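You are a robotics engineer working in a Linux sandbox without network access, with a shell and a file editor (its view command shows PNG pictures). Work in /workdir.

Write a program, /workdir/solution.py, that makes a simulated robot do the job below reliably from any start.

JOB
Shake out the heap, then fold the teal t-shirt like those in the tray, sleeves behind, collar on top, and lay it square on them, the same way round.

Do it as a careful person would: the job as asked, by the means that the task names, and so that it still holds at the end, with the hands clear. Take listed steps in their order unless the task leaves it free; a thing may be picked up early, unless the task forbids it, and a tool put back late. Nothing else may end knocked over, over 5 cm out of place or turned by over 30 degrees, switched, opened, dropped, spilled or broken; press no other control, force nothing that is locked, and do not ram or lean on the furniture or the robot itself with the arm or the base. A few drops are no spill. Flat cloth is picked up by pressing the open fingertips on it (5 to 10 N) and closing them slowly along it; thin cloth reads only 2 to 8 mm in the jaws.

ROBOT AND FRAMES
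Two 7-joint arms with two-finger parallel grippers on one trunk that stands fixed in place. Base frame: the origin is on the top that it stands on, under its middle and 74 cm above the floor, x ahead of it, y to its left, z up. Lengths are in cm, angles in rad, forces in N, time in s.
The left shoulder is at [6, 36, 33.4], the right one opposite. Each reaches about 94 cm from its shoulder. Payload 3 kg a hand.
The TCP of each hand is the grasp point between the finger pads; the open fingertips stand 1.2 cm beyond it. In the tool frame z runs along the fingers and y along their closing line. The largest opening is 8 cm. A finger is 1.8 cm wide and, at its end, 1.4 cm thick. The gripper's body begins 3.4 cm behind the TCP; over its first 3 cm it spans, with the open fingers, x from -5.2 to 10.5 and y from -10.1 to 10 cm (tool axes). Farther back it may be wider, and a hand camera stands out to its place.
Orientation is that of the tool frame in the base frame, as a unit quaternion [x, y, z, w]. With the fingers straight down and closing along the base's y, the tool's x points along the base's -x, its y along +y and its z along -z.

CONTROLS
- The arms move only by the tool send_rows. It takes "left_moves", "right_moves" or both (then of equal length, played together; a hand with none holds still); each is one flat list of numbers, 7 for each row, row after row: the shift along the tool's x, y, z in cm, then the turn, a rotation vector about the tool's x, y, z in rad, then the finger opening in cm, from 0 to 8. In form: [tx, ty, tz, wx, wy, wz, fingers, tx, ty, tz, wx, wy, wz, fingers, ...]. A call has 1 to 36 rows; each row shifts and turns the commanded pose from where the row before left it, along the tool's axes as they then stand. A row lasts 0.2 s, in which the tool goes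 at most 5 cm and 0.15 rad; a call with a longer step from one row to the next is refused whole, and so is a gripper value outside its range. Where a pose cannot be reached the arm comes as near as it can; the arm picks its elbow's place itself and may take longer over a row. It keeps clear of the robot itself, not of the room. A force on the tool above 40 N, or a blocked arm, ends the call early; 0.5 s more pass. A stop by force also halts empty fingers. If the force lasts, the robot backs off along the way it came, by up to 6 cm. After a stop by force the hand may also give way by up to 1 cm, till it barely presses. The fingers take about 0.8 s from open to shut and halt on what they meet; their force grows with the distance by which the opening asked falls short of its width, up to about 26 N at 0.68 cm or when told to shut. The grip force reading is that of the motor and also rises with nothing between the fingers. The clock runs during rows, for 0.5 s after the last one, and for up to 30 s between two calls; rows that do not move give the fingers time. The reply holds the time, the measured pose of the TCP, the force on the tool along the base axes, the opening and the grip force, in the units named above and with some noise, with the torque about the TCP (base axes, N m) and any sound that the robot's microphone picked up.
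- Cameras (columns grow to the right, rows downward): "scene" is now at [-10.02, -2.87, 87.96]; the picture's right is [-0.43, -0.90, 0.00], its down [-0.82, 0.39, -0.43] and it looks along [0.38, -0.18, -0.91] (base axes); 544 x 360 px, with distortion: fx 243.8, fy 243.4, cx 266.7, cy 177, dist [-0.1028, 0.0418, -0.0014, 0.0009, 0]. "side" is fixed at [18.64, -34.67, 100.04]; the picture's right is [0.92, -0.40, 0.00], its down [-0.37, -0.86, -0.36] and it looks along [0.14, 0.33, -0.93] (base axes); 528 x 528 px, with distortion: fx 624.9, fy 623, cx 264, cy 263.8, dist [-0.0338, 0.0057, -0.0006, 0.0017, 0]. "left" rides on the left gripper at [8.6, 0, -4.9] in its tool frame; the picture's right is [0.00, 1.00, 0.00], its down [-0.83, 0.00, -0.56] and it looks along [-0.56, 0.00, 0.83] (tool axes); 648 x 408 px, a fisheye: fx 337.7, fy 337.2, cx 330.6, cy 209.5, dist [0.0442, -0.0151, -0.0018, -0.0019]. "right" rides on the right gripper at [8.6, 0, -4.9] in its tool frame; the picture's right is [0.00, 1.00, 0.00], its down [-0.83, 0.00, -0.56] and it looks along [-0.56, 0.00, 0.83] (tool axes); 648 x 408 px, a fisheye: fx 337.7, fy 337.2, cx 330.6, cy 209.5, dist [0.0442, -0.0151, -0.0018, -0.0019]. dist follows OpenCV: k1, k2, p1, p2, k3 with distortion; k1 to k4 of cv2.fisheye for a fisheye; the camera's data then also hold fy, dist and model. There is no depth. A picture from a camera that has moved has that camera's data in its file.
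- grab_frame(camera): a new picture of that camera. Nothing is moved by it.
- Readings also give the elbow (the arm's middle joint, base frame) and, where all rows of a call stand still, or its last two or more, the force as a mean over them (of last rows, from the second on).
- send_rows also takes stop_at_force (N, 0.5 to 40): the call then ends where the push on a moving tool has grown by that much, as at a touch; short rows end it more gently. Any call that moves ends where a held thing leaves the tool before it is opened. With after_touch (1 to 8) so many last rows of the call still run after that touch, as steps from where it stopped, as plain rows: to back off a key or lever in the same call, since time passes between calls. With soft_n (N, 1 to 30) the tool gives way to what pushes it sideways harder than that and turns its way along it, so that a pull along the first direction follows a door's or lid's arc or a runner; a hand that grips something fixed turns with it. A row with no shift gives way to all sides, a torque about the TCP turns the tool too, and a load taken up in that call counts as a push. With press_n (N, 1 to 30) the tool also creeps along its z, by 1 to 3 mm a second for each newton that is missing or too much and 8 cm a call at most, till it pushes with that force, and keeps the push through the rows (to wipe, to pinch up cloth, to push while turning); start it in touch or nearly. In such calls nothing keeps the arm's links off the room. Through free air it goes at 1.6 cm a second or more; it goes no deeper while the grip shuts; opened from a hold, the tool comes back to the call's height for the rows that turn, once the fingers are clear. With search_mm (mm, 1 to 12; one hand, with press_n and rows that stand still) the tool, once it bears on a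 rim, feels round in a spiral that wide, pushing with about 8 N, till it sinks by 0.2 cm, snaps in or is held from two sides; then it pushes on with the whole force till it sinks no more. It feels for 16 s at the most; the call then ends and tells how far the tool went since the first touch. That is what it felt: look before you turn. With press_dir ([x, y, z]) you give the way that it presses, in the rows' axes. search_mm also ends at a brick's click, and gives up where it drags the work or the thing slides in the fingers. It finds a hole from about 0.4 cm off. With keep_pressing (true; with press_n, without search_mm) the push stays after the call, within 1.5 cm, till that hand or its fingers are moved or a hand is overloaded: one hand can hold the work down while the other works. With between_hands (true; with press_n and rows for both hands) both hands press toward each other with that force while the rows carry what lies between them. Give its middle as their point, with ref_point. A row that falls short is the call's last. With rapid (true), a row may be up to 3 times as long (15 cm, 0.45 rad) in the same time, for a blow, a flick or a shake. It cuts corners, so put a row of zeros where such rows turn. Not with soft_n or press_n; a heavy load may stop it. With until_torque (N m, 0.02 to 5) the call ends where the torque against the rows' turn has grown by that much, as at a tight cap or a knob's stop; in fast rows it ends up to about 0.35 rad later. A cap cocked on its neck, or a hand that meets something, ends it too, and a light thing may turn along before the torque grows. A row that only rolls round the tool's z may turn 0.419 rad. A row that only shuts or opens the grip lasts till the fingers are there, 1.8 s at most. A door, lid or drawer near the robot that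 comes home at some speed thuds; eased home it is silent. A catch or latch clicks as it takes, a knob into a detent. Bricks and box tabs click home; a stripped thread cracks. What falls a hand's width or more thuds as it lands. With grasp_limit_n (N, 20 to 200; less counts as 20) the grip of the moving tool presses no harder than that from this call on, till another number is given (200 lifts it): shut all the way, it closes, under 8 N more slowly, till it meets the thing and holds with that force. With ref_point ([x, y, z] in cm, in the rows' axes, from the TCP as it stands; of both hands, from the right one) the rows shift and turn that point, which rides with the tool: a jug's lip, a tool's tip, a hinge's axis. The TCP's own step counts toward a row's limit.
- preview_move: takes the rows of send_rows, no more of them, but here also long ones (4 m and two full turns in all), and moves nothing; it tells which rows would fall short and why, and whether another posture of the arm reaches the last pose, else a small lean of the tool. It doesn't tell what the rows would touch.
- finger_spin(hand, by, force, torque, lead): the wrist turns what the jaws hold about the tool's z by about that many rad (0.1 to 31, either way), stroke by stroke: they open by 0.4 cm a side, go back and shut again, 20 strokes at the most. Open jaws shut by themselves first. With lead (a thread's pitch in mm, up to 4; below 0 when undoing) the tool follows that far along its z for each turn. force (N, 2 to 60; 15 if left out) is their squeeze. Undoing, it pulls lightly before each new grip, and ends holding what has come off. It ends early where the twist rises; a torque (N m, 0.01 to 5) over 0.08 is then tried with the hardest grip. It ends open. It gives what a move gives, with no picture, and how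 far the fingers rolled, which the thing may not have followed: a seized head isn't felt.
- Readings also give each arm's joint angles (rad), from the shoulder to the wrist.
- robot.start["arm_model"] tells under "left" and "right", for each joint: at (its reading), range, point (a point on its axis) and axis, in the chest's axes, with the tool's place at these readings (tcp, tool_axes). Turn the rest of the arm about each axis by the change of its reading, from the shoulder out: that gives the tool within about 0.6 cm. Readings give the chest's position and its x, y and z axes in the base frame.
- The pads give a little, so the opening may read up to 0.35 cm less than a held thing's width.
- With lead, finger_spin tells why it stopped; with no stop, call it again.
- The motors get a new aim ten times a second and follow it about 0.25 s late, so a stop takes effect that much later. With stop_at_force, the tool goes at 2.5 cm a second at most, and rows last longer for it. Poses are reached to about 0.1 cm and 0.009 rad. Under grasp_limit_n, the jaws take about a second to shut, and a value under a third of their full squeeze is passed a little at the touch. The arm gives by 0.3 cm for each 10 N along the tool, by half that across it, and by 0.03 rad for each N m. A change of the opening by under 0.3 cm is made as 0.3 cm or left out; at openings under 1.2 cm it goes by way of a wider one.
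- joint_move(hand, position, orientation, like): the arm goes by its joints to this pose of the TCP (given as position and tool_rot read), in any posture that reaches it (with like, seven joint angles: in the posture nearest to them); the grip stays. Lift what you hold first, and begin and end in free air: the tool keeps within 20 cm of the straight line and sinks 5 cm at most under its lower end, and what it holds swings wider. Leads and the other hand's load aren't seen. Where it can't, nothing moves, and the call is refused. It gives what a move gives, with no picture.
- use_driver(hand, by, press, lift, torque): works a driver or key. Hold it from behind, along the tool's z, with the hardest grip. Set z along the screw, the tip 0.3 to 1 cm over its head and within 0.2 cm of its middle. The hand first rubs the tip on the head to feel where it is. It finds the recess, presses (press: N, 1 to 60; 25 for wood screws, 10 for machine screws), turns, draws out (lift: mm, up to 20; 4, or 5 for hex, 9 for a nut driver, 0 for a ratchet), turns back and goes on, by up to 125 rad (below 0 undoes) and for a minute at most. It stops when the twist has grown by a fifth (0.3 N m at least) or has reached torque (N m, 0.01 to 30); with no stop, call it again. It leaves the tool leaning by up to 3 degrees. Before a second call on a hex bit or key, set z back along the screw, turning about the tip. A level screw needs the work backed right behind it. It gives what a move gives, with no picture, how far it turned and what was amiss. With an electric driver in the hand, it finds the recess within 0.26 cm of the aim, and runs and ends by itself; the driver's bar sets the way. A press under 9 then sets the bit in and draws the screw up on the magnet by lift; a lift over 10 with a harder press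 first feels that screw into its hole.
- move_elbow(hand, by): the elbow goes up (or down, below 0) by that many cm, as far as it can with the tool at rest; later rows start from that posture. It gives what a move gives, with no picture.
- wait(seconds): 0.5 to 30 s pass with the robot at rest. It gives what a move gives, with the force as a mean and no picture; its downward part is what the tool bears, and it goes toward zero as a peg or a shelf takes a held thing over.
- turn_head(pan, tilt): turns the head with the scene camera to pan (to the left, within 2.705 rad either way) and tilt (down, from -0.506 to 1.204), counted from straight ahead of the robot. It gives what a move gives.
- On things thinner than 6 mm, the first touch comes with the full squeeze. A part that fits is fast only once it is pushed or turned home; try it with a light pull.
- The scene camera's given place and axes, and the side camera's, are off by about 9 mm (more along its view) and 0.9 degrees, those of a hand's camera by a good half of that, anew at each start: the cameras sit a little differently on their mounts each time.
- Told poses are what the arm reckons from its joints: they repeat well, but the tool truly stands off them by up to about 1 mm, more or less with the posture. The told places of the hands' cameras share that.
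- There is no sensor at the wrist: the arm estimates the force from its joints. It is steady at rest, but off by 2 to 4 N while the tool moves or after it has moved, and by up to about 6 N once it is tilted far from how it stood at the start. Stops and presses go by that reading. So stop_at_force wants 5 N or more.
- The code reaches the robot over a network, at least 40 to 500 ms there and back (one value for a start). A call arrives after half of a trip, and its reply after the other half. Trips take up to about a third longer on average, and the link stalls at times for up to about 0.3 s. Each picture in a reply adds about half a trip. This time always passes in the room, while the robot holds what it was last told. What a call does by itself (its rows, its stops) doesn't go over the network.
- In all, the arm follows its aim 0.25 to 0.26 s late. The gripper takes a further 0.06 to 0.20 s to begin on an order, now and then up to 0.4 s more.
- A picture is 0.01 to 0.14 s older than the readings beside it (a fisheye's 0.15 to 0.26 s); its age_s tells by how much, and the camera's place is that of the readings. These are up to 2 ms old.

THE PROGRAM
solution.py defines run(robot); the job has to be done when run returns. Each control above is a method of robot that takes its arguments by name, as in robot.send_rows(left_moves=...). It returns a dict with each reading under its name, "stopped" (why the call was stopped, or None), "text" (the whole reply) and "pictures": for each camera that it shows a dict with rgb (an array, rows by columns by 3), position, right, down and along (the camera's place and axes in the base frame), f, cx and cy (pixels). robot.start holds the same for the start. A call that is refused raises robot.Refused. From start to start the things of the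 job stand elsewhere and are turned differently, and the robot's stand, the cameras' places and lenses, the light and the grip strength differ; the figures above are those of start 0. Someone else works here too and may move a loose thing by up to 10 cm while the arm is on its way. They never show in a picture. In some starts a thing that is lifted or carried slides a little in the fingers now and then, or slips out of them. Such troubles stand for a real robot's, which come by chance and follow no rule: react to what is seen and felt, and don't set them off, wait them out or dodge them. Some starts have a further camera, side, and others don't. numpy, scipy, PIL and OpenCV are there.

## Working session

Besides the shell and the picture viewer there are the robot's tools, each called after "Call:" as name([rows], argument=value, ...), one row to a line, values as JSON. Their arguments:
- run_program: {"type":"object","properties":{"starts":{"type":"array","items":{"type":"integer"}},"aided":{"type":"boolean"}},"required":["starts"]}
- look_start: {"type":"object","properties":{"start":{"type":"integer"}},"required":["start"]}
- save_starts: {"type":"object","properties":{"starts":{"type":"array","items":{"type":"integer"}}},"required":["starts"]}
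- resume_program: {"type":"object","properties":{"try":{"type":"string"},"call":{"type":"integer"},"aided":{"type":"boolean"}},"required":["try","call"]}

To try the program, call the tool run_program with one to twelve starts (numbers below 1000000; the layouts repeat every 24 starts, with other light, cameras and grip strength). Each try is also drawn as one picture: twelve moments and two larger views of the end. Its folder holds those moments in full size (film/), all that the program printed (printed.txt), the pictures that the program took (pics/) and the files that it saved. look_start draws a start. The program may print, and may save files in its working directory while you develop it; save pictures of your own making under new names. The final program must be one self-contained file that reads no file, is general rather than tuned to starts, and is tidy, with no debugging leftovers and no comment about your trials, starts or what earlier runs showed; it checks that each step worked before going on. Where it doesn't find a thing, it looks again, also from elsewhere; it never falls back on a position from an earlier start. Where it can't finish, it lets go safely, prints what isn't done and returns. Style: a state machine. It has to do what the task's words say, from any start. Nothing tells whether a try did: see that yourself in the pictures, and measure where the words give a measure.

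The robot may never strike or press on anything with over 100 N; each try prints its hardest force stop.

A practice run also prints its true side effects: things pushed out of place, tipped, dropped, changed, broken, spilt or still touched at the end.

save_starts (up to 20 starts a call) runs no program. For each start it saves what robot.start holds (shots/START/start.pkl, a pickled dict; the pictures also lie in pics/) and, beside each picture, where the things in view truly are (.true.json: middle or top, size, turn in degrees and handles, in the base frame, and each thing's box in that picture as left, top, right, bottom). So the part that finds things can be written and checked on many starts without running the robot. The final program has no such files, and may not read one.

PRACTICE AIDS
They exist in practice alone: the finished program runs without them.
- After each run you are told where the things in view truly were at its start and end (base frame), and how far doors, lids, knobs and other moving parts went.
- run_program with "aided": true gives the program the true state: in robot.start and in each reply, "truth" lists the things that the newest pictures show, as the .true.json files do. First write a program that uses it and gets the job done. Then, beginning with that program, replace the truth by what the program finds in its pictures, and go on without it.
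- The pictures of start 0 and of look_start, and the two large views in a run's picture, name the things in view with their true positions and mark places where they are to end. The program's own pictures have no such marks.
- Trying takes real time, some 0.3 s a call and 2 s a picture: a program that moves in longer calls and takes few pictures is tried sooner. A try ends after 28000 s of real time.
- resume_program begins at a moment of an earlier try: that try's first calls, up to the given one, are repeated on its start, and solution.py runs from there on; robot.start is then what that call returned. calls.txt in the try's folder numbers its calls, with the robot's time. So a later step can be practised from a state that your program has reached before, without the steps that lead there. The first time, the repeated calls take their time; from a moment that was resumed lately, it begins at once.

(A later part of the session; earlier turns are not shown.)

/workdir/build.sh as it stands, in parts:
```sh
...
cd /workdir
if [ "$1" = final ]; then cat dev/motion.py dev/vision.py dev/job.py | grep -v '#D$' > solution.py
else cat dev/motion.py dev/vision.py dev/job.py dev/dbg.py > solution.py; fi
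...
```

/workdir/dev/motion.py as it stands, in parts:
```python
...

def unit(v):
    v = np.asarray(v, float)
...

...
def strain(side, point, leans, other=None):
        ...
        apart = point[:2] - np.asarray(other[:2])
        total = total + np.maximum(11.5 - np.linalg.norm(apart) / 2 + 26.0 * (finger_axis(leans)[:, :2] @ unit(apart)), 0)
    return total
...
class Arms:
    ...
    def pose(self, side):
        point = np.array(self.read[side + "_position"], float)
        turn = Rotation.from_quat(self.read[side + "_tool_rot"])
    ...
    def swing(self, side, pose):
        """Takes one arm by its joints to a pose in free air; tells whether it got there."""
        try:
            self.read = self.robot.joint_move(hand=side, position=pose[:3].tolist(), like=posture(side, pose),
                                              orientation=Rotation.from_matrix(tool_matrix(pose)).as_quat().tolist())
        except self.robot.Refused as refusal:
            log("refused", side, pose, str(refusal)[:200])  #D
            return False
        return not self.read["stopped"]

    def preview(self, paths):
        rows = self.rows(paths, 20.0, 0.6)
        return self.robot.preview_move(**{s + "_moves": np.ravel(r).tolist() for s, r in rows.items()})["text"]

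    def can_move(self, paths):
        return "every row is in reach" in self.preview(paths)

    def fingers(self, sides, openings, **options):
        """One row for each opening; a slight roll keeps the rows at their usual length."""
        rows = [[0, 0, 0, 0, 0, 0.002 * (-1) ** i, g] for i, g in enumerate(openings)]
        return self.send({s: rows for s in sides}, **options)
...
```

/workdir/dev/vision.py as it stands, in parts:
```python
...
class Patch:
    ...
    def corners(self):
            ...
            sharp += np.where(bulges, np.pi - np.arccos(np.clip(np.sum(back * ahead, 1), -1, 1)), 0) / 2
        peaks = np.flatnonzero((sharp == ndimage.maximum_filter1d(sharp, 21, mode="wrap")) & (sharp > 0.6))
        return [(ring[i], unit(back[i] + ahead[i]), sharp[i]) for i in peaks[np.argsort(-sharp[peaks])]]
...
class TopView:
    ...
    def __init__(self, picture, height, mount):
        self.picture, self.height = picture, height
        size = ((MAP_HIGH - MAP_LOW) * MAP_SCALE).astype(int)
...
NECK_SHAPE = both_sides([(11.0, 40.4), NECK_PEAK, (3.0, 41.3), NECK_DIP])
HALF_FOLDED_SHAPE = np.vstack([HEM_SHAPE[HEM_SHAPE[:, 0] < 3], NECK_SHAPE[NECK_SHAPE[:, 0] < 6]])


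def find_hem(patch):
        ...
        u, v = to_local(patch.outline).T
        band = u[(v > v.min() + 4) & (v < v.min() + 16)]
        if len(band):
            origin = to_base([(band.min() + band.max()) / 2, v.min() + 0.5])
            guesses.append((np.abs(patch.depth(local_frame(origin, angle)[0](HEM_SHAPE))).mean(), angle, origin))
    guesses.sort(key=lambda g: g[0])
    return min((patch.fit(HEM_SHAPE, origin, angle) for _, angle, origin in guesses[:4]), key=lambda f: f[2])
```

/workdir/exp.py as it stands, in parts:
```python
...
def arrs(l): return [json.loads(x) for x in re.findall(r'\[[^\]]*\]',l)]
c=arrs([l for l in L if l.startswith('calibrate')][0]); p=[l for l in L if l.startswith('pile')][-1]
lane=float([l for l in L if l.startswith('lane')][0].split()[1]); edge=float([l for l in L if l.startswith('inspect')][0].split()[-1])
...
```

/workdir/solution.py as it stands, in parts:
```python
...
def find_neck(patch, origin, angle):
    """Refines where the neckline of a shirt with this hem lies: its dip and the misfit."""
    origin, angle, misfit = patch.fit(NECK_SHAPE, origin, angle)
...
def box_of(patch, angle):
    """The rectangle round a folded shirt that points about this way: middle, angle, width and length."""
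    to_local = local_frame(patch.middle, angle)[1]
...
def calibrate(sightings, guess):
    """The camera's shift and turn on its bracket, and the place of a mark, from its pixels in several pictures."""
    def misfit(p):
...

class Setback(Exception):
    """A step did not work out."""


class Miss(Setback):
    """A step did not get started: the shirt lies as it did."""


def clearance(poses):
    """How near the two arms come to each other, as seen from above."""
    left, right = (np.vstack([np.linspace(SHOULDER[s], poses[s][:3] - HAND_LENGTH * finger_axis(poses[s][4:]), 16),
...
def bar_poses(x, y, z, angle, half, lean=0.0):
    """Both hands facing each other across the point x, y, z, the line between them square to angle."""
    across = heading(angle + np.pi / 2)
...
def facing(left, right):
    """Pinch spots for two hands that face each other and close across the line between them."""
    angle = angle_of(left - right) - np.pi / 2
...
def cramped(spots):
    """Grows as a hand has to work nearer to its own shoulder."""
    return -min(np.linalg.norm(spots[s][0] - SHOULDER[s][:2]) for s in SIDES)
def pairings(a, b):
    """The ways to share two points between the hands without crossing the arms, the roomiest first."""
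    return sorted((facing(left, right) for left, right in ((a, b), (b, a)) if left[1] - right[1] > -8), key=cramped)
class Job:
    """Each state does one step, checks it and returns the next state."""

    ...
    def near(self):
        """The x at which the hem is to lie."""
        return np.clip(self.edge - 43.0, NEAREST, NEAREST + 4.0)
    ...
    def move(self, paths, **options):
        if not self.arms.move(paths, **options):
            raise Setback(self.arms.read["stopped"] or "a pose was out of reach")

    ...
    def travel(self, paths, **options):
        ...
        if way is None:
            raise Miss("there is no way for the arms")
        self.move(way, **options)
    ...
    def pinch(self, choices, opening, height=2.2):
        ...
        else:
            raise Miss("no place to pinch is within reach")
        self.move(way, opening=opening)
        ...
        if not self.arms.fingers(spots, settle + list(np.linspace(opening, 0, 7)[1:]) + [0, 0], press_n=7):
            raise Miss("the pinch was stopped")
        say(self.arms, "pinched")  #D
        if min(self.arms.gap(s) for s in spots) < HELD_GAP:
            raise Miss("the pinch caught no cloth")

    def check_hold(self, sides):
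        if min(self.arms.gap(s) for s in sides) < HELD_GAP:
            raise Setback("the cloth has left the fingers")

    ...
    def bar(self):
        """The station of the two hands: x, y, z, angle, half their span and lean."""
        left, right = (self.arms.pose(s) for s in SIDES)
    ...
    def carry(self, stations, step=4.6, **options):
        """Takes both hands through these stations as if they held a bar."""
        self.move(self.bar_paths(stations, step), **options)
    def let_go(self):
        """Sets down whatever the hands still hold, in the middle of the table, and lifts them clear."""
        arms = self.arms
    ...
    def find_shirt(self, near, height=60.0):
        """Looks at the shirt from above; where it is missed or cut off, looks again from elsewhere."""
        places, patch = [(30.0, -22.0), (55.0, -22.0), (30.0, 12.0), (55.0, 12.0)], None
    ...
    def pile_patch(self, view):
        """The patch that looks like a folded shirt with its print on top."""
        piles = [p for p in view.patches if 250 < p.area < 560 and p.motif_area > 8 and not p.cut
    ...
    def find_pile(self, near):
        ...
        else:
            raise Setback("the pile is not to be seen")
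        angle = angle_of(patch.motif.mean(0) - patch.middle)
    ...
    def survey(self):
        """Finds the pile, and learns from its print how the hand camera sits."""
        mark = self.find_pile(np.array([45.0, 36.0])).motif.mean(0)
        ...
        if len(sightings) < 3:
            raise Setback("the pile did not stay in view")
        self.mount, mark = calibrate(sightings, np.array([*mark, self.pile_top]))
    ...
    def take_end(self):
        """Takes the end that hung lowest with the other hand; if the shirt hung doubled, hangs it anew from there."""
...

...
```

View /workdir/tmp/o.png

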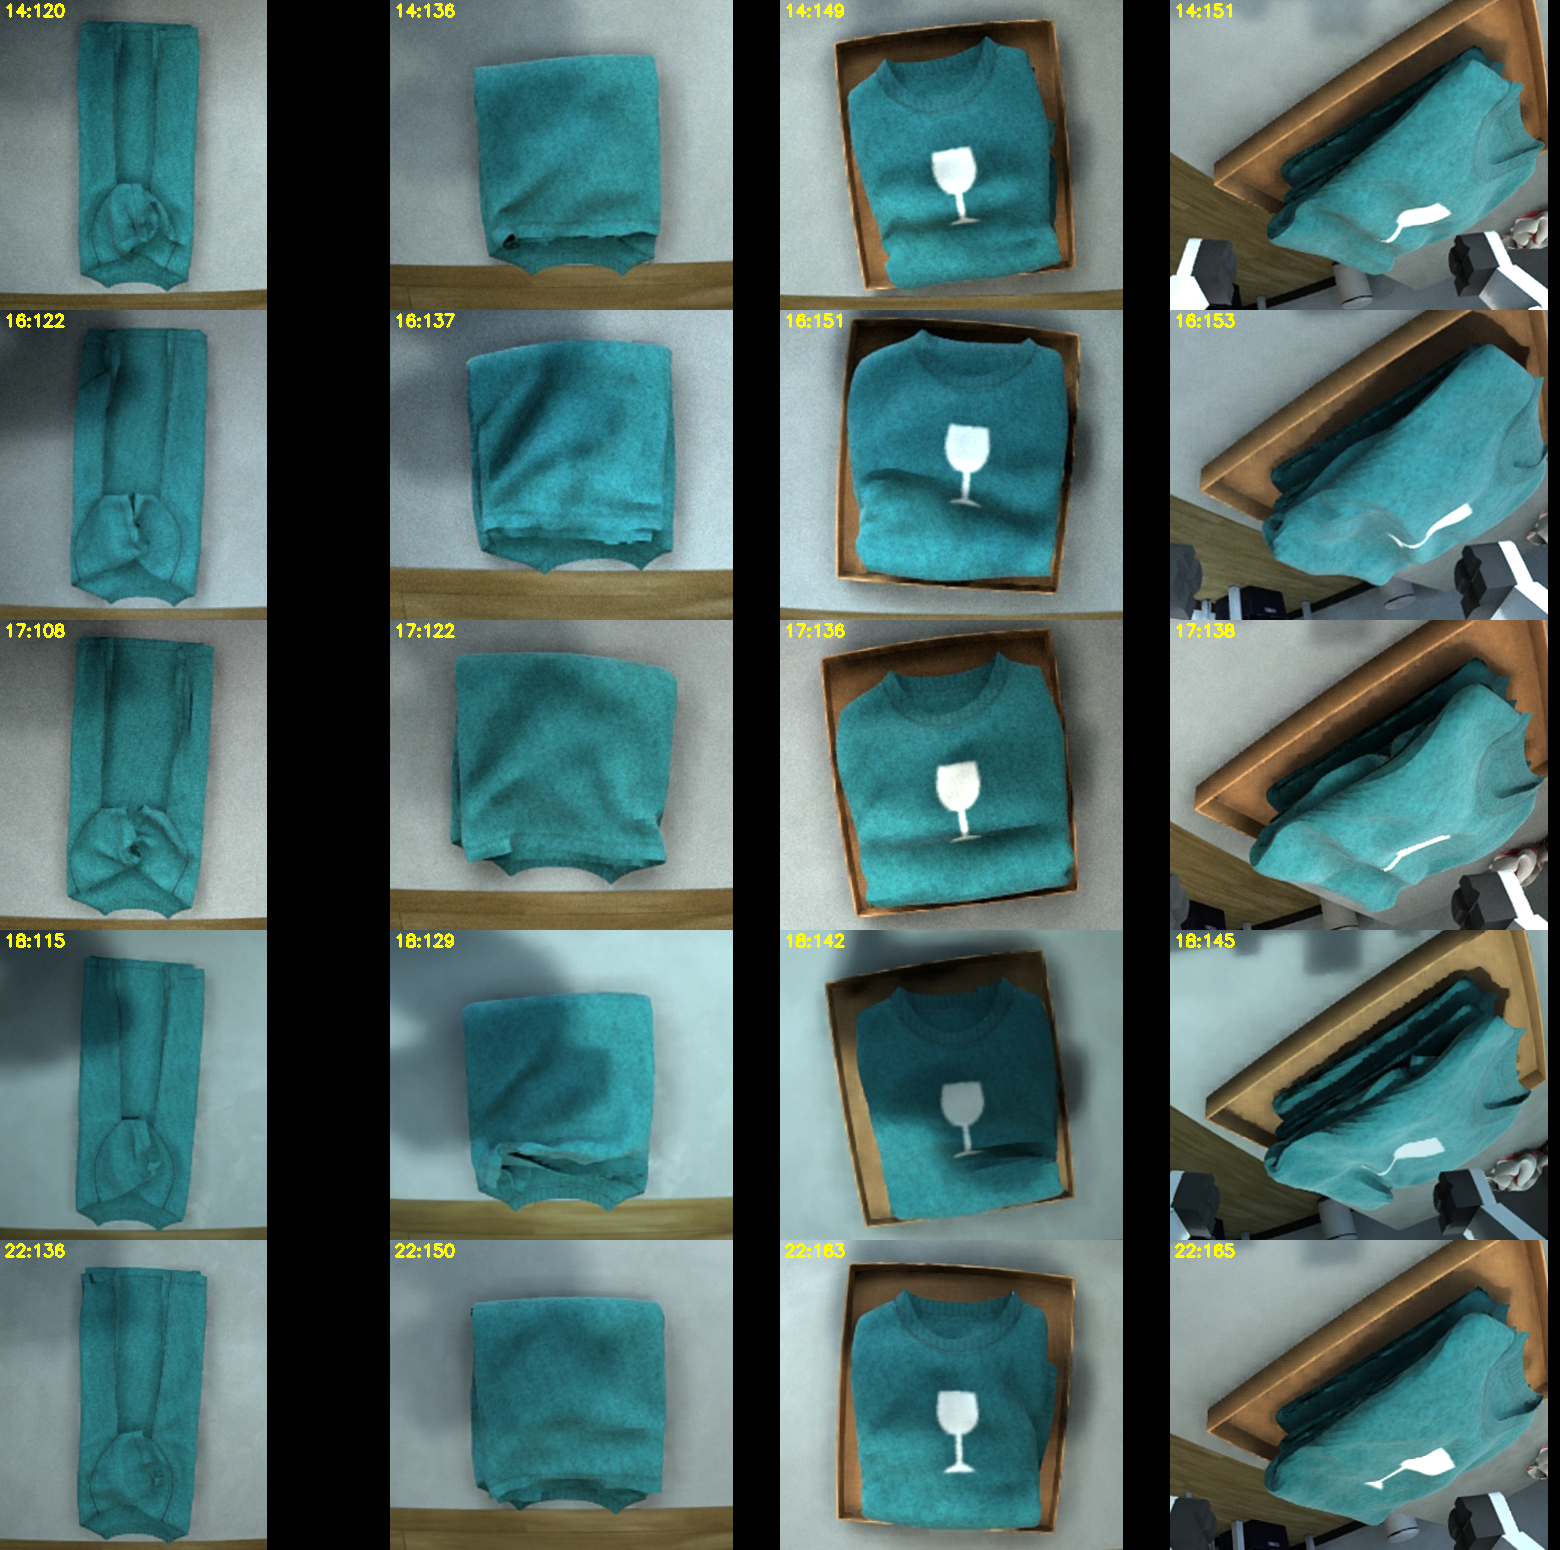

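```bash
cd /workdir && cp dev/job.py old/job_v4.py && cp dev/motion.py old/motion_v4.py && cp dev/vision.py old/vision_v4.py && python3 - <<'EOF'
import re
m=open('dev/motion.py').read()
m=m.replace("np.maximum(11.5 - np.linalg.norm(apart) / 2 + 26.0","np.maximum(6.5 - np.linalg.norm(apart) / 2 + 26.0")
m=m.replace('''            log("refused", side, pose, str(refusal)[:200])  #D
            return False
        return not self.read["stopped"]
''','''            log("refused", side, pose, str(refusal)[:300])  #D
            return False
        if self.read["stopped"]:
            raise Setback(self.read["stopped"])
        return True
''')
m=m.replace('''        """Takes one arm by its joints to a pose in free air; tells whether it got there."""
        try:''','''        """Takes one arm by its joints to a pose in free air; tells whether there was a way."""
        if np.abs((self.pose(side) - pose) / [0.4, 0.4, 0.4, 0.03, 0.03, 0.03]).max() < 1:
            return True
        try:''')
m=m.replace('''        except self.robot.Refused as refusal:
''','''        except self.robot.Refused:
''').replace('log("refused", side, pose, str(refusal)[:300])','log("refused", side, pose, str(__import__("sys").exc_info()[1])[:300])')
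m=m.replace('''def unit(v):''','''class Setback(Exception):
    """A step did not work out."""


class Miss(Setback):
    """A step did not get started: the shirt lies as it did."""


def unit(v):''')
m=m.replace('''    def preview(self, paths):
        rows = self.rows(paths, 20.0, 0.6)
        return self.robot.preview_move(**{s + "_moves": np.ravel(r).tolist() for s, r in rows.items()})["text"]

    def can_move(self, paths):
        return "every row is in reach" in self.preview(paths)
''','''    def can_move(self, paths):
        rows = self.rows(paths, 20.0, 0.6)
        text = self.robot.preview_move(**{s + "_moves": np.ravel(r).tolist() for s, r in rows.items()})["text"]
        if "every row is in reach" not in text: log("preview", text[:400])  #D
        return "every row is in reach" in text
''')
open('dev/motion.py','w').write(m)

v=open('dev/vision.py').read()
v=v.replace("(sharp == ndimage.maximum_filter1d(sharp, 21, mode=\"wrap\")) & (sharp > 0.6))","(sharp == ndimage.maximum_filter1d(sharp, 21, mode=\"wrap\")) & (sharp >= min(0.6, sharp.max())))")
v=v.replace('''HALF_FOLDED_SHAPE = np.vstack([HEM_SHAPE[HEM_SHAPE[:, 0] < 3], NECK_SHAPE[NECK_SHAPE[:, 0] < 6]])
''','''RIGHT_HEM_SHAPE = HEM_SHAPE[HEM_SHAPE[:, 0] < 3]
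HALF_FOLDED_SHAPE = np.vstack([RIGHT_HEM_SHAPE, NECK_SHAPE[NECK_SHAPE[:, 0] < 6]])
''')
v=v.replace('''        band = u[(v > v.min() + 4) & (v < v.min() + 16)]
        if len(band):
            origin = to_base([(band.min() + band.max()) / 2, v.min() + 0.5])
            guesses.append((np.abs(patch.depth(local_frame(origin, angle)[0](HEM_SHAPE))).mean(), angle, origin))
''','''        band = u[(v >= min(v.min() + 4, v.max())) & (v < v.min() + 16)]
        origin = to_base([(band.min() + band.max()) / 2, v.min() + 0.5])
        guesses.append((np.abs(patch.depth(local_frame(origin, angle)[0](HEM_SHAPE))).mean(), angle, origin))
''')
open('dev/vision.py','w').write(v)
EOF
cat > dev/job.py <<'EOF'


def find_neck(patch, origin, angle):
    """Refines where the neckline of a shirt with this hem lies: its dip and the misfit."""
    origin, angle, misfit = patch.fit(NECK_SHAPE, origin, angle)
    return local_frame(origin, angle)[0](NECK_DIP), misfit


def box_of(patch, angle):
    """The rectangle round a folded shirt that points about this way: middle, angle, width and length."""
    to_local = local_frame(patch.middle, angle)[1]
    uv = to_local(patch.outline)
    low, high = uv[:, 1].min(), uv[:, 1].max()
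    flanks = [uv[(uv[:, 1] > low + 4) & (uv[:, 1] < high - 4) & (uv[:, 0] * s > 0)] for s in (1, -1)]
    if min(map(len, flanks)) < 10:
        raise Setback("the shirt has no straight sides")
    lines = [np.polyfit(flank[:, 1], flank[:, 0], 1) for flank in flanks]
    slope, offset = np.mean(lines, 0)
    origin = local_frame(patch.middle, angle)[0]([offset, 0])
    to_base, to_local = local_frame(origin, angle + np.arctan(slope))
    low, high = np.quantile(to_local(patch.outline)[:, 1], [0.02, 0.98])
    return to_base([0, (low + high) / 2]), wrap(angle + np.arctan(slope)), lines[0][1] - lines[1][1], high - low


def sighting(view, patch):
    """The picture and the pixel at which it shows the middle of this patch's print."""
    return view.picture, project(view.picture, np.array([*patch.motif.mean(0), view.height]), view.mount)


def reprojection(sightings, point, mount):
    return np.ravel([project(picture, point, mount) - pixel for picture, pixel in sightings])


def calibrate(sightings, guess):
    """The camera's shift and turn on its bracket, and the place of a mark, from its pixels in several pictures."""
    def misfit(p):
        return np.concatenate([reprojection(sightings, p[6:], p[:6]) / 0.6, p[:3] / [0.3, 0.3, 0.7], p[3:6] / 0.006,
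                               (p[6:] - guess) / 2.0])
    p = least_squares(misfit, [0, 0, 0, 0, 0, 0, *guess], x_scale=[1, 1, 1, 0.02, 0.02, 0.02, 1, 1, 1]).x
    log("calibrate", p[:3], p[3:6] * 57.3, p[6:], misfit(p)[:2 * len(sightings)] * 0.6)  #D
    return p[:6], p[6:]


# ---------------------------------------------------------------- two hands

PARKED = np.array([44.0, -48.0, 28.0, 0.6, 0.0, 0.0])
APART = {"left": np.array([46.0, 30.0, 28.0, -0.8, 0.0, 0.0]), "right": PARKED}


def clearance(poses):
    """How near the two arms come to each other, as seen from above."""
    left, right = (np.vstack([np.linspace(SHOULDER[s], poses[s][:3] - HAND_LENGTH * finger_axis(poses[s][4:]), 16),
                              poses[s][:3]])[:, :2] for s in SIDES)
    return np.linalg.norm(left[:, None] - right, axis=-1).min()


def tightness(poses, swings):
    """By how much the arms pass nearer to each other in these swings than is safe or than they stand at the ends."""
    gaps = []
    for side, goal in swings:
        gaps += [clearance({**poses, side: pose}) for pose in np.linspace(poses[side], goal, 9)]
        poses = {**poses, side: goal}
    return max(round(min(26.0, gaps[0], gaps[-1]) - min(gaps) - 1.0), 0)


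def raised(poses, rise):
    """These poses this much higher, and as much farther ahead as the arms need for that."""
    def added_strain(option):
        return round(sum(max(pose_strain(s, option[s]) - pose_strain(s, poses[s]), 0) for s in poses), 1)
    return min(({s: p + [ahead, 0, rise, 0, 0, 0] for s, p in poses.items()} for ahead in range(16)), key=added_strain)


def bar_poses(x, y, z, angle, half, lean=0.0):
    """Both hands facing each other across the point x, y, z, the line between them square to angle."""
    out = {s: SIGN[s] * half * heading(angle + np.pi / 2) for s in SIDES}
    return {s: easy_pose(s, [*([x, y] + out[s]), z], angle - SIGN[s] * np.pi / 2, [x, y] - out[s],
                         lean=lean * heading(angle)) for s in SIDES}


def facing(left, right):
    """Pinch spots for two hands that face each other and close across the line between them."""
    angle = angle_of(left - right) - np.pi / 2
    return {"left": (left, wrap(angle) - np.pi / 2), "right": (right, wrap(angle) + np.pi / 2)}


def cramped(spots):
    """Grows as a hand has to work nearer to its own shoulder."""
    return -min(np.linalg.norm(spots[s][0] - SHOULDER[s][:2]) for s in SIDES)


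def pairings(a, b):
    """The ways to share two points between the hands without crossing the arms, the roomiest first."""
    return sorted((facing(left, right) for left, right in ((a, b), (b, a)) if left[1] - right[1] > -8), key=cramped)


def pinch_poses(spots, height):
    """The hands' poses for pinching at these spots, or None where an arm cannot stand so."""
    poses = {}
    for side, (point, yaw) in spots.items():
        other = next((p for s, (p, _) in spots.items() if s != side), None)
        poses[side] = easy_pose(side, [*point, height], yaw, other, level=True)
        if pose_strain(side, poses[side]) > 1.2 or abs(yaw - middle_yaw(side, point)) > 2.7:
            log("strained", side, poses[side], pose_strain(side, poses[side]))  #D
            return None
    return poses


# ---------------------------------------------------------------- the job

NEAREST = 21.0               # both hands can work side by side from this far ahead
HELD_GAP = 0.1               # the jaws read at least this with cloth in them
MOST_HANGS, MOST_MISSES, TIME_LIMIT = 7, 9, 1800.0
TIME_LIMIT = 450.0  #D


class Job:
    """Each state does one step, checks it and returns the next state."""

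    def __init__(self, robot):
        self.robot = robot
        self.arms = Arms(robot)
        self.mount = np.zeros(6)
        self.pile_middle = self.pile_angle = self.pile_size = self.pile_print = None
        self.pile_top = 4.0
        self.lane = None                    # y of the line along which the shirt is laid out
        self.edge = NEAREST + 43.0          # x at which the table ends
        self.sight = self.shirt = None      # the newest view with the shirt in it, and its patch there
        self.axis = None                    # its hem's middle and the way to its collar
        self.handle = None                  # a corner to hang it from, and the way inward from there
        self.grips = None                   # where the hands let go of it last
        self.front_up = False
        self.hangs = self.lays = self.pulls = self.misses = 0
        self.failed = self.trouble = None   # the last state that failed, and why

    @property
    def near(self):
        """The x at which the hem is to lie."""
        return np.clip(self.edge - 45.0, NEAREST, NEAREST + 3.0)

    @property
    def collar_hangs(self):
        """Whether the collar of the spread shirt hangs over the table's end, out of sight."""
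        return self.axis[0][0] + NECK_PEAK[1] > self.edge + 3.5

    def beyond_pile(self, points):
        """How far these points lie outside the pile's outline."""
        uv = local_frame(self.pile_middle, self.pile_angle)[1](points)
        return np.max(np.abs(uv) - np.array(self.pile_size) / 2, axis=-1)

    # ------------------------------------------------------------ moving

    def move(self, paths, **options):
        if not self.arms.move(paths, **options):
            raise Setback(self.arms.read["stopped"] or "a pose was out of reach")

    def reach(self, goal):
        """Swings the arms to these poses in the order that keeps them farthest apart; tells whether there was a way."""
        orders = [list(goal.items())]
        if len(goal) == 2:
            orders += [orders[0][::-1]] + [[(b, APART[b]), (a, goal[a]), (b, goal[b])] for a, b in (SIDES, SIDES[::-1])]
        orders.sort(key=lambda swings: tightness({s: self.arms.pose(s) for s in SIDES}, swings))
        return any(all(self.arms.swing(side, pose) for side, pose in swings) for swings in orders)

    def travel(self, goal):
        if not self.reach(goal):
            raise Miss("there is no way for the arms")

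    def pinch(self, choices, opening, height=2.2, doubt=0.0):
        """Pinches the cloth at the first set of spots within reach, feeling down for it by up to doubt."""
        for spots in choices:
            low = pinch_poses(spots, height)
            if low is None:
                continue
            high, above = raised(low, 12.0), raised(low, 3.0)
            descent = {s: [above[s], low[s]] for s in spots}
            if self.reach(high) and self.arms.can_move(descent):
                break
        else:
            raise Miss("no place to pinch is within reach")
        self.move(descent, step=3.5, opening=opening)
        settle = [opening] * (3 + int(3 * doubt))
        if not self.arms.fingers(spots, settle + list(np.linspace(opening, 0, 7)[1:]) + [0, 0], press_n=7):
            raise Miss("the pinch was stopped")
        say(self.arms, "pinched")  #D
        if min(self.arms.gap(s) for s in spots) < HELD_GAP:
            raise Miss("the pinch caught no cloth")

    def check_hold(self, sides):
        if min(self.arms.gap(s) for s in sides) < HELD_GAP:
            raise Setback("the cloth has left the fingers")

    def lift(self, sides, rise):
        self.move({s: [p] for s, p in raised({s: self.arms.pose(s) for s in sides}, rise).items()})

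    def release(self, sides, opening=3.5):
        self.arms.fingers(sides, [opening] * 4)
        self.lift(sides, 11.0)

    def shake(self, sides):
        self.move({s: [self.arms.pose(s) - [0, 0, d, 0, 0, 0] for d in (9, 9, 0, 0)] * 2 for s in sides},
                  step=14.0, rapid=True, rest=1)
        self.check_hold(sides)

    def bar(self):
        """The station of the two hands: x, y, z, angle, half their span and lean."""
        left, right = (self.arms.pose(s) for s in SIDES)
        across = left[:2] - right[:2]
        angle = wrap(angle_of(across) - np.pi / 2)
        return np.array([*(left + right)[:3] / 2, angle, np.linalg.norm(across) / 2, (left + right)[4:] @ heading(angle) / 2])

    def carry(self, stations, step=4.6, **options):
        """Takes both hands through these stations as if they held a bar."""
        chain, samples = np.vstack([self.bar(), stations]), []
        for a, b in zip(chain, chain[1:]):
            length = np.linalg.norm(b[:3] - a[:3]) + abs(b[3] - a[3]) * b[4] + abs(b[4] - a[4])
            samples += list(np.linspace(a, b, int(max(length / step, abs(b[3] - a[3]) / 0.12)) + 2)[1:])
        poses = [bar_poses(*station) for station in samples]
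        self.move({s: [p[s] for p in poses] for s in SIDES}, **options)

    def let_go(self):
        """Sets down whatever the hands still hold, in the middle of the table, and lifts them clear."""
        arms = self.arms
        shut = [s for s in SIDES if arms.opening[s] < 1]
        holding = [s for s in shut if arms.gap(s) >= HELD_GAP and arms.pose(s)[2] > 6]
        try:
            for side in set(shut) - set(holding):
                arms.fingers([side], [4.0] * 4)
            low = [s for s in SIDES if s not in holding and arms.pose(s)[2] < 12]
            if low:
                self.lift(low, 11.0)
            if len(holding) == 2:
                half = self.bar()[4]
                self.carry([(56, self.lane, 40, 0, half, 0), (32, self.lane, 5, 0, half, 0)])
            elif holding:
                side, free = holding[0], SIDES[1 - SIDES.index(holding[0])]
                self.lift([side], max(40.0 - arms.pose(side)[2], 0))
                self.travel({free: APART[free]})
                self.move({side: [easy_pose(side, [44, self.lane + SIGN[side] * y, z], -SIGN[side] * np.pi / 2)
                                  for y, z in ((-12, 46), (14, 6))]})
        finally:
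            if holding:
                self.release(holding, 4.0)

    # ------------------------------------------------------------ looking

    def view(self, side, plane):
        before = self.arms.read[side + "_position"]  #D
        reply = self.robot.grab_frame(camera=side)
        truth(reply)  #D
        if np.linalg.norm(np.subtract(before, reply[side + "_position"])) > 0.05: log("unsettled", np.subtract(before, reply[side + "_position"]))  #D
        return TopView(reply["pictures"][side], plane, self.mount if side == "left" else np.zeros(6))

    def look(self, target, height, plane=0.4, yaw=0.0, slant=0.0):
        self.travel({"right": PARKED, "left": viewing_pose("left", target, height, yaw, slant)})
        return self.view("left", plane)

    def loose_patch(self, view, least=150):
        """The largest teal patch that is not just the pile."""
        for patch in view.patches:
            if patch.area > least and (np.linalg.norm(patch.middle - self.pile_middle) > 14 or patch.area > 640):
                return patch
        return None

    def find_shirt(self, near, height=60.0):
        """Looks at the shirt from above; where it is missed or cut off, looks again from elsewhere."""
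        places, patch = [(30.0, -22.0), (55.0, -22.0), (30.0, 12.0), (55.0, 12.0)], None
        for _ in range(6):
            self.sight = self.look(near, height)
            patch = self.loose_patch(self.sight)
            if patch is not None:
                middle = (patch.points.min(0) + patch.points.max(0)) / 2
                if not patch.cut or np.linalg.norm(middle - near) < 1.5:
                    break
                near, height = middle, 62.0
            elif places:
                near = np.array(places.pop(0))
            else:
                break
        if patch is None:
            raise Setback("the shirt is not to be seen on the table")
        self.shirt = patch
        return patch

    def pile_patch(self, view):
        """The patch that looks like a folded shirt with its print on top."""
        piles = [p for p in view.patches if 250 < p.area < 560 and p.motif_area > 8 and not p.cut
                 and p.area > 0.9 * cv2.contourArea(cv2.convexHull(p.outline.astype(np.float32)))]
        return max(piles, key=lambda p: p.middle[1], default=None)

    def measure_pile(self, patch):
        angle = angle_of(patch.motif.mean(0) - patch.middle)
        for _ in range(3):
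            self.pile_middle, angle, *self.pile_size = box_of(patch, angle)
        self.pile_angle, self.pile_print = angle, patch.motif.mean(0)
        log("pile", self.pile_middle, np.degrees(angle), np.array(self.pile_size), patch.area, patch.motif.mean(0) - self.pile_middle)  #D

    def find_pile(self, near):
        """Looks at the pile from straight above, searching for it first if need be; returns that view."""
        tries = [(near, 38.0), (near, 58.0), ((52.0, 30.0), 58.0), ((34.0, 30.0), 58.0), ((44.0, 0.0), 58.0)]
        for _ in range(8):
            target, height = tries.pop(0)
            view = self.look(target, height, self.pile_top - 0.7)
            patch = self.pile_patch(view)
            if patch is not None and height < 40:
                self.measure_pile(patch)
                return view
            if patch is not None:
                tries.insert(0, (patch.middle, 38.0))
            if not tries:
                break
        raise Miss("the pile is not to be seen")

    # ------------------------------------------------------------ states

    def survey(self):
        """Finds the pile, and learns from its print how the hand camera sits."""
        self.find_pile(np.array([45.0, 36.0]))
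        sightings = []
        for shift, height, yaw, slant in ((0, 24, -1.5, 0.8), (0, 24, 1.5, 0.8), (-20, 30, 0, 0), (-8, 58, 0, 0), (0, 38, 0, 0)):
            view = self.look(self.pile_middle + [0, shift], height, self.pile_top, yaw, slant)
            patch = self.pile_patch(view)
            if patch is not None and np.linalg.norm(patch.motif.mean(0) - self.pile_print) < 4.5:
                sightings.append(sighting(view, patch))
        if len(sightings) < 3:
            raise Setback("the pile did not stay in view")
        self.mount, mark = calibrate(sightings, np.array([*self.pile_print, self.pile_top]))
        self.pile_top = mark[2]
        self.find_pile(self.pile_middle)
        corners = local_frame(self.pile_middle, self.pile_angle)[0]([(-9.5, -11.5), (-9.5, 11.5)])
        self.lane = min(corners[:, 1].min() - 31.0, -2.0)
        log("lane", self.lane)  #D
        self.find_shirt(np.array([34.0, self.lane - 12]), 55.0)
        return self.shake_out

    def shake_out(self):
        """Takes the shirt by one corner."""
        corners = [c[:2] for c in self.shirt.corners() if self.beyond_pile(c[0]) > 8][:5]
        if not corners:
            return self.take_back
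        corners = list(np.roll(corners, -self.misses, axis=0))
        corners = [self.handle] + corners if self.handle else corners
        self.handle = None
        self.pinch([{"left": (p + 2.0 * d, wrap(angle_of(d), middle_yaw("left", p), np.pi))} for p, d in corners], 4.5)
        return self.hang

    def take_back(self):
        """Takes the shirt where it lies on the pile."""
        over = self.shirt.points[self.beyond_pile(self.shirt.points) > 2]
        to_base, to_local = local_frame(self.pile_middle, self.pile_angle)
        room = np.array(self.pile_size) / 2 - 4
        offset = np.clip(to_local(over.mean(0)), -room, room) if len(over) > 100 else np.array([0, room[1]])
        self.travel({"right": PARKED})
        self.pinch([{"left": (to_base(offset * (1 - 0.5 * (self.misses % 3))), self.pile_angle - np.pi / 2)}],
                   4.5, self.pile_top + 7.0, 5.0)
        self.lift(["left"], 25.0)
        return self.hang

    def hang(self):
        """Shakes the shirt in one hand and draws it out over the table."""
        self.hangs, self.lays, self.grips = self.hangs + 1, 0, None
        self.lift(["left"], 10.0)
        self.move({"left": [easy_pose("left", [44, -18, 56], -np.pi / 2)]})
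        self.arms.raise_elbows()
        self.shake(["left"])
        self.move({"left": [easy_pose("left", [44, y, z], -np.pi / 2) for y, z in ((-27, 49), (-14, 39), (2, 25), (16, 10))]})
        self.check_hold(["left"])
        return self.take_end

    def take_end(self):
        """Takes the end that hung lowest with the other hand; if the shirt hung doubled, hangs it anew from there."""
        hand = self.arms.pose("left")[:2]
        for attempt, distance in enumerate((34, 28, 34, 22)):
            self.travel({"right": viewing_pose("right", hand - [0, distance], 36.0, 1.2, other=hand)})
            patch = self.loose_patch(self.view("right", 0.8), 40)
            if patch is None:
                continue
            end = patch.outline[np.argmax(np.linalg.norm(patch.outline - hand, axis=1))]
            inward = unit(patch.points[np.linalg.norm(patch.points - end, axis=1) < 4].mean(0) - end)
            log("tail", end, inward)  #D
            if np.linalg.norm(end - hand) < 33:
                self.release(["left"])
                self.travel({"right": PARKED})
                self.shirt, self.handle = patch, (end, inward)
                return self.shake_out
            point = end + (1.8 + 0.5 * attempt) * inward
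            try:
                self.pinch([{"right": (point, wrap(angle_of(hand - point), np.pi / 2))}], 4.5)
            except Miss:
                self.release(["right"])
                continue
            self.check_hold(SIDES)
            return self.open_out
        raise Setback("the shirt's end could not be taken")

    def lay(self, slack, widest, track):
        """Lifts the shirt by the two held corners, shakes it and lays it down along a track of (x, z)."""
        self.lays, self.pulls = self.lays + 1, 0
        x, y, z, angle, half, _ = self.bar()
        taut = min(half + slack, widest)
        lane = self.lane - max(taut - 22.5, 0)
        self.carry([(np.clip(x, 32, 52), y, z + 9, angle, half, 0), (50, lane, 43, 0, taut, 0)], rest=1)
        self.check_hold(SIDES)
        self.arms.raise_elbows()
        self.shake(SIDES)
        say(self.arms, "up")  #D
        stations = [(x, lane, z, 0, taut, 0) for x, z in track]
        self.carry(stations[:1], rest=3)
        self.carry(stations[1:], rest=1)
        say(self.arms, "laid")  #D
        self.check_hold(SIDES)
        self.grips = [self.arms.pose(s)[:2] for s in SIDES]
        self.release(SIDES)
        self.misses = 0

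    def open_out(self):
        """Lays the shirt, held at two far corners, toward the robot, so that its other corners show."""
        self.lay(1.5, 26.0, [(self.near + 41.7, 37.0), (self.near + 7.7, 3.0)])
        return self.inspect

    def lies_flat(self):
        """Whether the shirt lies spread in its place; if so, its axis is set from hem and neck."""
        origin, angle = self.axis
        tips = np.array([self.sleeve_tip(s) for s in (1, -1)])
        log("tips", tips)  #D
        if not (-2 < origin[0] - self.near < 4 and tips[:, 0].min() > 21.0 and tips[:, 1].min() > 29.0):
            return False
        if not self.collar_hangs:
            neck, misfit = find_neck(self.shirt, origin, angle)
            skew, length = local_frame(origin, angle)[1](neck)
            log("neck", skew, length, misfit)  #D
            if misfit > 1.0 or abs(skew) > 3 or not -0.9 < length - NECK_DIP[1] < 2.2:
                return False
            angle = angle_of(neck - origin)
        shoulders = local_frame(origin, angle)[0]([(u, min(38.5, self.edge - origin[0] - 0.5)) for u in (10, -10)])
        self.axis = origin, angle
        return self.shirt.depth(shoulders).min() > 0

    def inspect(self):
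        """Looks at how the shirt lies and chooses what to do with it."""
        try:
            patch = self.find_shirt(np.array([self.near + 22, self.lane]))
        except Setback:
            return self.check
        self.edge = self.sight.table_end(self.lane)
        origin, angle, misfit = find_hem(patch)
        log("inspect area", patch.area, "cut", patch.cut, "hem", origin, np.degrees(wrap(angle)), misfit, "motif", patch.motif_area, "edge", self.edge)  #D
        self.axis, self.front_up = (origin, wrap(angle)), patch.motif_area > 4
        if self.beyond_pile(patch.points).min() < 0:
            return self.shake_out
        hem_shows = misfit < 0.75 and patch.area > 650
        if hem_shows and not self.front_up and abs(wrap(angle)) < 0.25:
            if self.lies_flat():
                return self.fold_left
            if origin[0] > self.near + 2 and self.pulls < 2 and self.misses < 3:
                return self.draw_flat
        if self.lays > 4 or self.misses > 2 or not (hem_shows or self.grips):
            return self.shake_out
        return self.take_sleeves if hem_shows else self.take_corners

    def take_corners(self):
        """Takes the corner that hung lowest and the held one that is the sleeves' span from it."""
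        across = heading(angle_of(self.grips[0] - self.grips[1]) + np.pi / 2)
        corners = [(p + (1.7 + 0.5 * self.misses) * d, sharp) for p, d, sharp in self.shirt.corners()]
        held = [min(corners, key=lambda c: np.linalg.norm(c[0] - grip) - 3 * c[1])[0] for grip in self.grips]
        corners.sort(key=lambda c: -abs((c[0] - held[0]) @ across) - 4 * c[1])
        pairs = [(min(held, key=lambda h: abs(np.linalg.norm(h - p) - 45)), p) for p, _ in corners]
        self.pinch([spots for a, b in pairs if np.linalg.norm(a - b) > 22 for spots in pairings(a, b)][:4], 4.0)
        return self.lay_out

    def take_sleeves(self):
        """Takes the shirt's left sleeve with the left hand and its right one with the other; else hangs it anew."""
        origin, angle = self.axis
        to_base = local_frame(origin, angle)[0]
        side = -1 if self.front_up or abs(angle) > 2.0 else 1
        inset = (1.0 + 0.3 * self.misses) * np.array([1.6, 0.7])
        left, right = (to_base((self.sleeve_tip(s) - inset) * [s, 1]) for s in (side, -side))
        if left[1] - right[1] < 5:
            inward = unit(right - left)
            self.handle = left - 2.0 * inward, inward
            return self.shake_out
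        self.pinch([facing(left, right)], 4.0)
        return self.lay_out

    def lay_out(self):
        """Lays the shirt, held by its sleeves, away from the robot, hem first and back up.
        The last stretch draws back, so that the collar comes to lie beyond the sleeves."""
        end = np.clip(self.edge - 3.0, NEAREST + 33.0, self.near + 36.5)
        self.lay(0.8, 23.4, [(end - 27.0, 37.0), (end + 3.0, 14.5), (end + 2.5, 9.0), (end, 3.0)])
        return self.inspect

    def hem_corner(self, side):
        """Where to pinch a corner of the hem: side 1 is to the left of the way to the collar, -1 to the right."""
        to_base = local_frame(*self.axis)[0]
        inward = unit(to_base([-side, 1]) - to_base([0, 0]))
        outside = to_base([side * HEM_CORNER[0], 0]) - 2 * inward
        corner = self.shirt.outline[np.argmin(np.linalg.norm(self.shirt.outline - outside, axis=1))]
        return corner + (1.8 + 0.5 * self.misses) * inward

    def sleeve_tip(self, side):
        """The outermost point of a sleeve: how far it lies to its side and up from the hem."""
        uv = local_frame(*self.axis)[1](self.shirt.outline) * [side, 1]
        return uv[np.argmax(uv @ [1, 0.45])]

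    def draw_flat(self):
        """Lifts the hem till the pleats fall out of the body, and draws it back to its place."""
        slack = np.clip(CUFF_HIGH[1] - np.mean([self.sleeve_tip(s)[1] for s in (1, -1)]), 0, 14)
        self.pinch([facing(self.hem_corner(1), self.hem_corner(-1))], 3.0)
        self.pulls += 1
        x, y, _, angle, half, _ = self.bar()
        ahead, line = 20.5 - slack, self.shirt.middle[1]
        track = [(x + ahead, 24.0), (self.near + 11.0, 12.0), (self.near + 4.0, 3.0), (self.near + 2.0, 2.8)]
        self.carry([(x + 0.5 * ahead, y, 12.0, angle, half, 0)] + [(x, line, z, 0, half, 0) for x, z in track], 3.5, rest=1)
        self.check_hold(SIDES)
        self.release(SIDES, 3.0)
        self.misses = 0
        return self.inspect

    def fold_side(self, side):
        """Folds one side with its sleeve onto the back."""
        origin, angle = self.axis
        to_base = local_frame(origin, angle)[0]
        crease = self.pile_size[0] / 2 + 0.3
        far, near = SIDES[::side]
        inset = 0.4 * self.misses
        grips = {far: self.sleeve_tip(side) - [1.5 + inset, 1.0], near: np.array([14.4 - inset, 2.0 + inset])}
        log("side", side, grips[far])  #D
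        self.pinch([{s: (to_base(grips[s] * [side, 1]), angle) for s in SIDES}], 3.5)
        paths = {}
        for hand in SIDES:
            (u, v), short = grips[hand], 1.7 if hand == far else 1.2
            flap = u - crease
            paths[hand] = [np.array([*to_base([side * (crease + a * flap + b * short), v]), z + c * flap, angle, 0, 0])
                           for a, b, z, c in ((0.6, 0, 1.5, 0.6), (-0.1, 0.2, 1.5, 0.75), (-0.7, 0.7, 2, 0.4), (-1, 1, 2.8, 0))]
        self.move(paths, step=2.5, rest=1)
        self.check_hold(SIDES)
        self.release(SIDES, 3.0)
        self.misses = 0

    def fold_left(self):
        self.fold_side(1)
        return self.fold_right

    def fold_right(self):
        """Makes sure that the left side lies folded, and folds the right one."""
        origin, angle = self.axis
        patch = self.find_shirt(origin + 22 * heading(angle), 56.0)
        origin, angle, misfit = patch.fit(RIGHT_HEM_SHAPE if self.collar_hangs else HALF_FOLDED_SHAPE, origin, angle)
        reach = local_frame(origin, angle)[1](patch.outline)[:, 0].max()
        log("half", origin - self.axis[0], np.degrees(angle - self.axis[1]), misfit, reach)  #D
        if misfit > 0.9 or reach > self.pile_size[0] / 2 + 3.5:
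            raise Setback("the left side is not folded in")
        self.axis = origin, angle
        self.fold_side(-1)
        return self.fold_hem

    def measure(self, near, height):
        """Looks at the partly folded shirt: finds its near end, and tells its width, length and what sticks out."""
        patch = self.find_shirt(near, height)
        middle, angle, width, length = box_of(patch, self.axis[1])
        to_base, to_local = local_frame(middle, angle)
        u, v = to_local(patch.outline).T
        start = np.median(v[(np.abs(u) < 7.5) & (v < 0)])
        self.axis = to_base([0, start]), angle
        log("measure", *self.axis, "width", width, "length", v.max() - start, "out", np.abs(u).max() - width / 2)  #D
        return width, v.max() - start, np.abs(u).max() - width / 2

    def fold_hem(self):
        """Makes sure that both sides lie folded, and folds the hem up to the shoulders."""
        width, length, sticking_out = self.measure(self.axis[0] + 22 * heading(self.axis[1]), 56.0)
        length = NECK_PEAK[1] + 1.0 if self.collar_hangs else length
        if abs(width - self.pile_size[0] - 1.5) > 2.3 or abs(length - NECK_PEAK[1]) > 3 or sticking_out > 2.0:
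            raise Setback("the sides are not folded neatly")
        origin, angle = self.axis
        to_base = local_frame(origin, angle)[0]
        half, inset = width / 2 - 2.0, 2.2 + 0.4 * self.misses
        self.pinch([facing(to_base([half, inset]), to_base([-half, inset]))], 4.5, 2.6, 0.4)
        end = min(2 * (length - self.pile_size[1]) - 5.0, length - 3.7)
        arc = [(0.15, 8, 0), (0.35, 13, 0), (0.57, 13.5, -0.1), (0.8, 9, -0.25), (1.0, 4.2, -0.3)]
        self.carry([(*to_base([0, a * end]), z, angle, half, lean) for a, z, lean in arc], 3.0, rest=1)
        say(self.arms, "landed")  #D
        self.check_hold(SIDES)
        self.release(SIDES, 3.5)
        self.axis, self.misses = (to_base([0, length / 2]), angle), 0
        return self.stack

    def stack(self):
        """Lifts the packet by its fold and lays it on the pile, turned over so that the collar is on top."""
        self.find_pile(self.pile_middle)
        width, length, sticking_out = self.measure(self.axis[0] + 11 * heading(self.axis[1]), 38.0)
        if abs(width - self.pile_size[0] - 2.0) > 2.5 or abs(length - self.pile_size[1] - 1.0) > 3.5 or sticking_out > 2.0:
            raise Setback("the hem is not folded up neatly")
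        origin, angle = self.axis
        to_base = local_frame(origin, angle)[0]
        half = width / 2 - 2.0
        self.pinch([facing(to_base([half, 2.0]), to_base([-half, 2.0]))], 5.0, 3.0, 0.8)
        self.carry([(*to_base([0, v]), z, angle, half, 0) for v, z in ((3, 8), (9, 18), (14, 25), (14, 31))], 3.5)
        self.check_hold(SIDES)
        to_base = local_frame(self.pile_middle, self.pile_angle)[0]
        def over_pile(v, z, lean):
            return (*to_base([0, v]), self.pile_top + 0.9 + z, self.pile_angle, half, lean)
        self.carry([over_pile(-14.5, 25.5, -0.3)], 3.5, rest=2)
        self.check_hold(SIDES)
        self.carry([over_pile(*p) for p in ((-13.5, 21.5, -0.3), (-9, 17.5, -0.3), (-2.2, 10.5, -0.2), (3.5, 5, -0.1), (8.6, 3.2, 0))], 2.5, rest=1)
        say(self.arms, "stacked")  #D
        self.arms.fingers(SIDES, [3.5] * 3)
        self.carry([over_pile(9.9, 4.4, 0), over_pile(9.9, 12, 0)], 2.0)
        self.misses = 0
        return self.check

    def check(self):
        """Makes sure that the pile has grown by a shirt that lies square on it, the same way round."""
        sightings = []
        for shift in (-16.0, 0.0):
            view = self.look(self.pile_middle + [0, shift], 42.0, self.pile_top + 1.5)
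            patch = min(view.patches, key=lambda p: np.linalg.norm(p.middle - self.pile_middle), default=None)
            if patch is None:
                raise Setback("the pile is not to be seen")
            if patch.motif_area > 8:
                sightings.append(sighting(view, patch))
        self.shirt = patch
        if len(sightings) < 2:
            return self.shake_out
        mark = least_squares(lambda p: reprojection(sightings, p, self.mount), [*self.pile_print, self.pile_top]).x
        to_local = local_frame(self.pile_middle, self.pile_angle)[1]
        aside, along = to_local(mark[:2]) - to_local(self.pile_print)
        overhang = self.beyond_pile(patch.outline).max()
        uv = to_local(patch.outline)  #D
        log("check", uv.min(0), uv.max(0), patch.area, patch.motif_area, "print", aside, along, mark[2] - self.pile_top, "overhang", overhang)  #D
        if mark[2] < self.pile_top + 0.7 and overhang < 2.0:
            raise Setback("the shirt is neither on the table nor on the pile")
        if overhang > 3.2 or abs(aside) > 2.5 or abs(along) > 4.5:
            return self.shake_out
        pb = local_frame(self.pile_middle, self.pile_angle)[0]  #D
        self.travel({"left": np.array([*pb([-18, 0]), 16, self.pile_angle + 0.9, *(heading(self.pile_angle + 1.57) * 0.3)])}); self.robot.grab_frame(camera="left")  #D
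        return None

    def recover(self):
        """Frees the hands after a step that failed and chooses where to go on."""
        self.let_go()
        if self.lane is None:
            return self.survey
        if not isinstance(self.trouble, Miss):
            self.grips = None
        elif self.misses < 4 and self.failed in (self.fold_right, self.fold_hem, self.stack):
            return self.failed
        return self.inspect

    def step(self, state):
        """Runs one state and returns the next."""
        say(self.arms, "STATE " + state.__name__)  #D
        try:
            return state()
        except (Setback, self.robot.Refused) as trouble:
            log("SETBACK", trouble)  #D
            self.failed, self.trouble, self.misses = state, trouble, self.misses + 1
            return self.recover

    def withdraw(self):
        self.let_go()
        self.travel(APART)

    def worth_going_on(self):
        return self.hangs <= MOST_HANGS and self.misses <= MOST_MISSES and self.arms.read["clock"] < TIME_LIMIT


def run(robot):
    job = Job(robot)
    state = job.survey
    while state is not None and job.worth_going_on():
        state = job.step(state)
    if state is not None:
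        print(f"Not done: the shirt does not lie folded on the pile ({job.trouble or 'it would not lie flat'}).")
    job.step(job.withdraw)
EOF
sed -i 's/self.picture, self.height = picture, height/self.picture, self.height, self.mount = picture, height, mount/' dev/vision.py
./build.sh; cat tmp/mock.py
```

```text
1033 solution.py
import sys,os,inspect,pickle,time
sys.path.insert(0,'/workdir/tmp')
from stage import *
from scipy.spatial.transform import Rotation as R
os.chdir('/tmp'); 
if os.path.exists('log.txt'): os.remove('log.txt')
G={}; exec(open('/workdir/solution.py').read(),G)
G['CLEAR_ROWS']=0.76
def P(run,n,st=3): return load(glob.glob(f'/workdir/runs/{run:03d}_start{st}/pics/{n:03d}_*.png')[0])
HALF=[f for f in sorted(glob.glob('/workdir/runs/024_start6/pics/*left.png'))][-4]
class Robot:
    class Refused(Exception): pass
    def __init__(s):
        s.start=pickle.load(open('/workdir/shots/3/start.pkl','rb')); s.r=dict(s.start); s.r['stopped']=None; s.r['text']=''; s.n=0
    def send_rows(s,**k):
        for side in ('left','right'):
            if side+'_moves' in k:
                rows=np.reshape(k[side+'_moves'],(-1,7)); assert len(rows)<=36
                p=np.array(s.r[side+'_position']); q=R.from_quat(s.r[side+'_tool_rot']); f=3 if k.get('rapid') else 1
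                if k.get('stop_at_force'): rows=rows[:5]
                for r in rows:
                    assert np.linalg.norm(r[:3])<=5*f and np.linalg.norm(r[3:6])<=.15*f and 0<=r[6]<=8,r
                    p=p+q.apply(r[:3]); q=q*R.from_rotvec(r[3:6])
                s.r[side+'_position']=p.tolist(); s.r[side+'_tool_rot']=q.as_quat().tolist(); s.r[side+'_finger_gap']=max(r[6],.4); n=len(rows)
        s.r['clock']=round(s.r['clock']+.2*n+.7,1)
        return dict(s.r)
    def preview_move(s,**k):
        assert all(len(v)<=36*7 for v in k.values())
        return {'text':'every row is in reach'}
    def move_elbow(s,**k): return dict(s.r)
    def wait(s,**k): return dict(s.r)
    def grab_frame(s,camera):
        st=[f.function for f in inspect.stack()]
        if 'find_pile' in st or 'check' in st or ('survey' in st and 'find_shirt' not in st): c=P(9,3)
        elif 'survey' in st: c=P(9,7)
        elif 'shake_out' in st: c=P(9,19)
        elif 'inspect' in st: s.n+=1; c=[P(25,60,5),P(27,90,5),P(27,103,5)][min(s.n-1,2)]
        elif 'fold_right' in st: c=load(HALF)
        elif 'fold_hem' in st: c=P(14,80)
        elif 'stack' in st: c=P(14,95)
        else: c=P(9,52)
        return {**s.r,'pictures':{camera:c}}
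t=time.time()
try: G['run'](Robot())
finally: print(open('log.txt').read()); print(time.time()-t)
```

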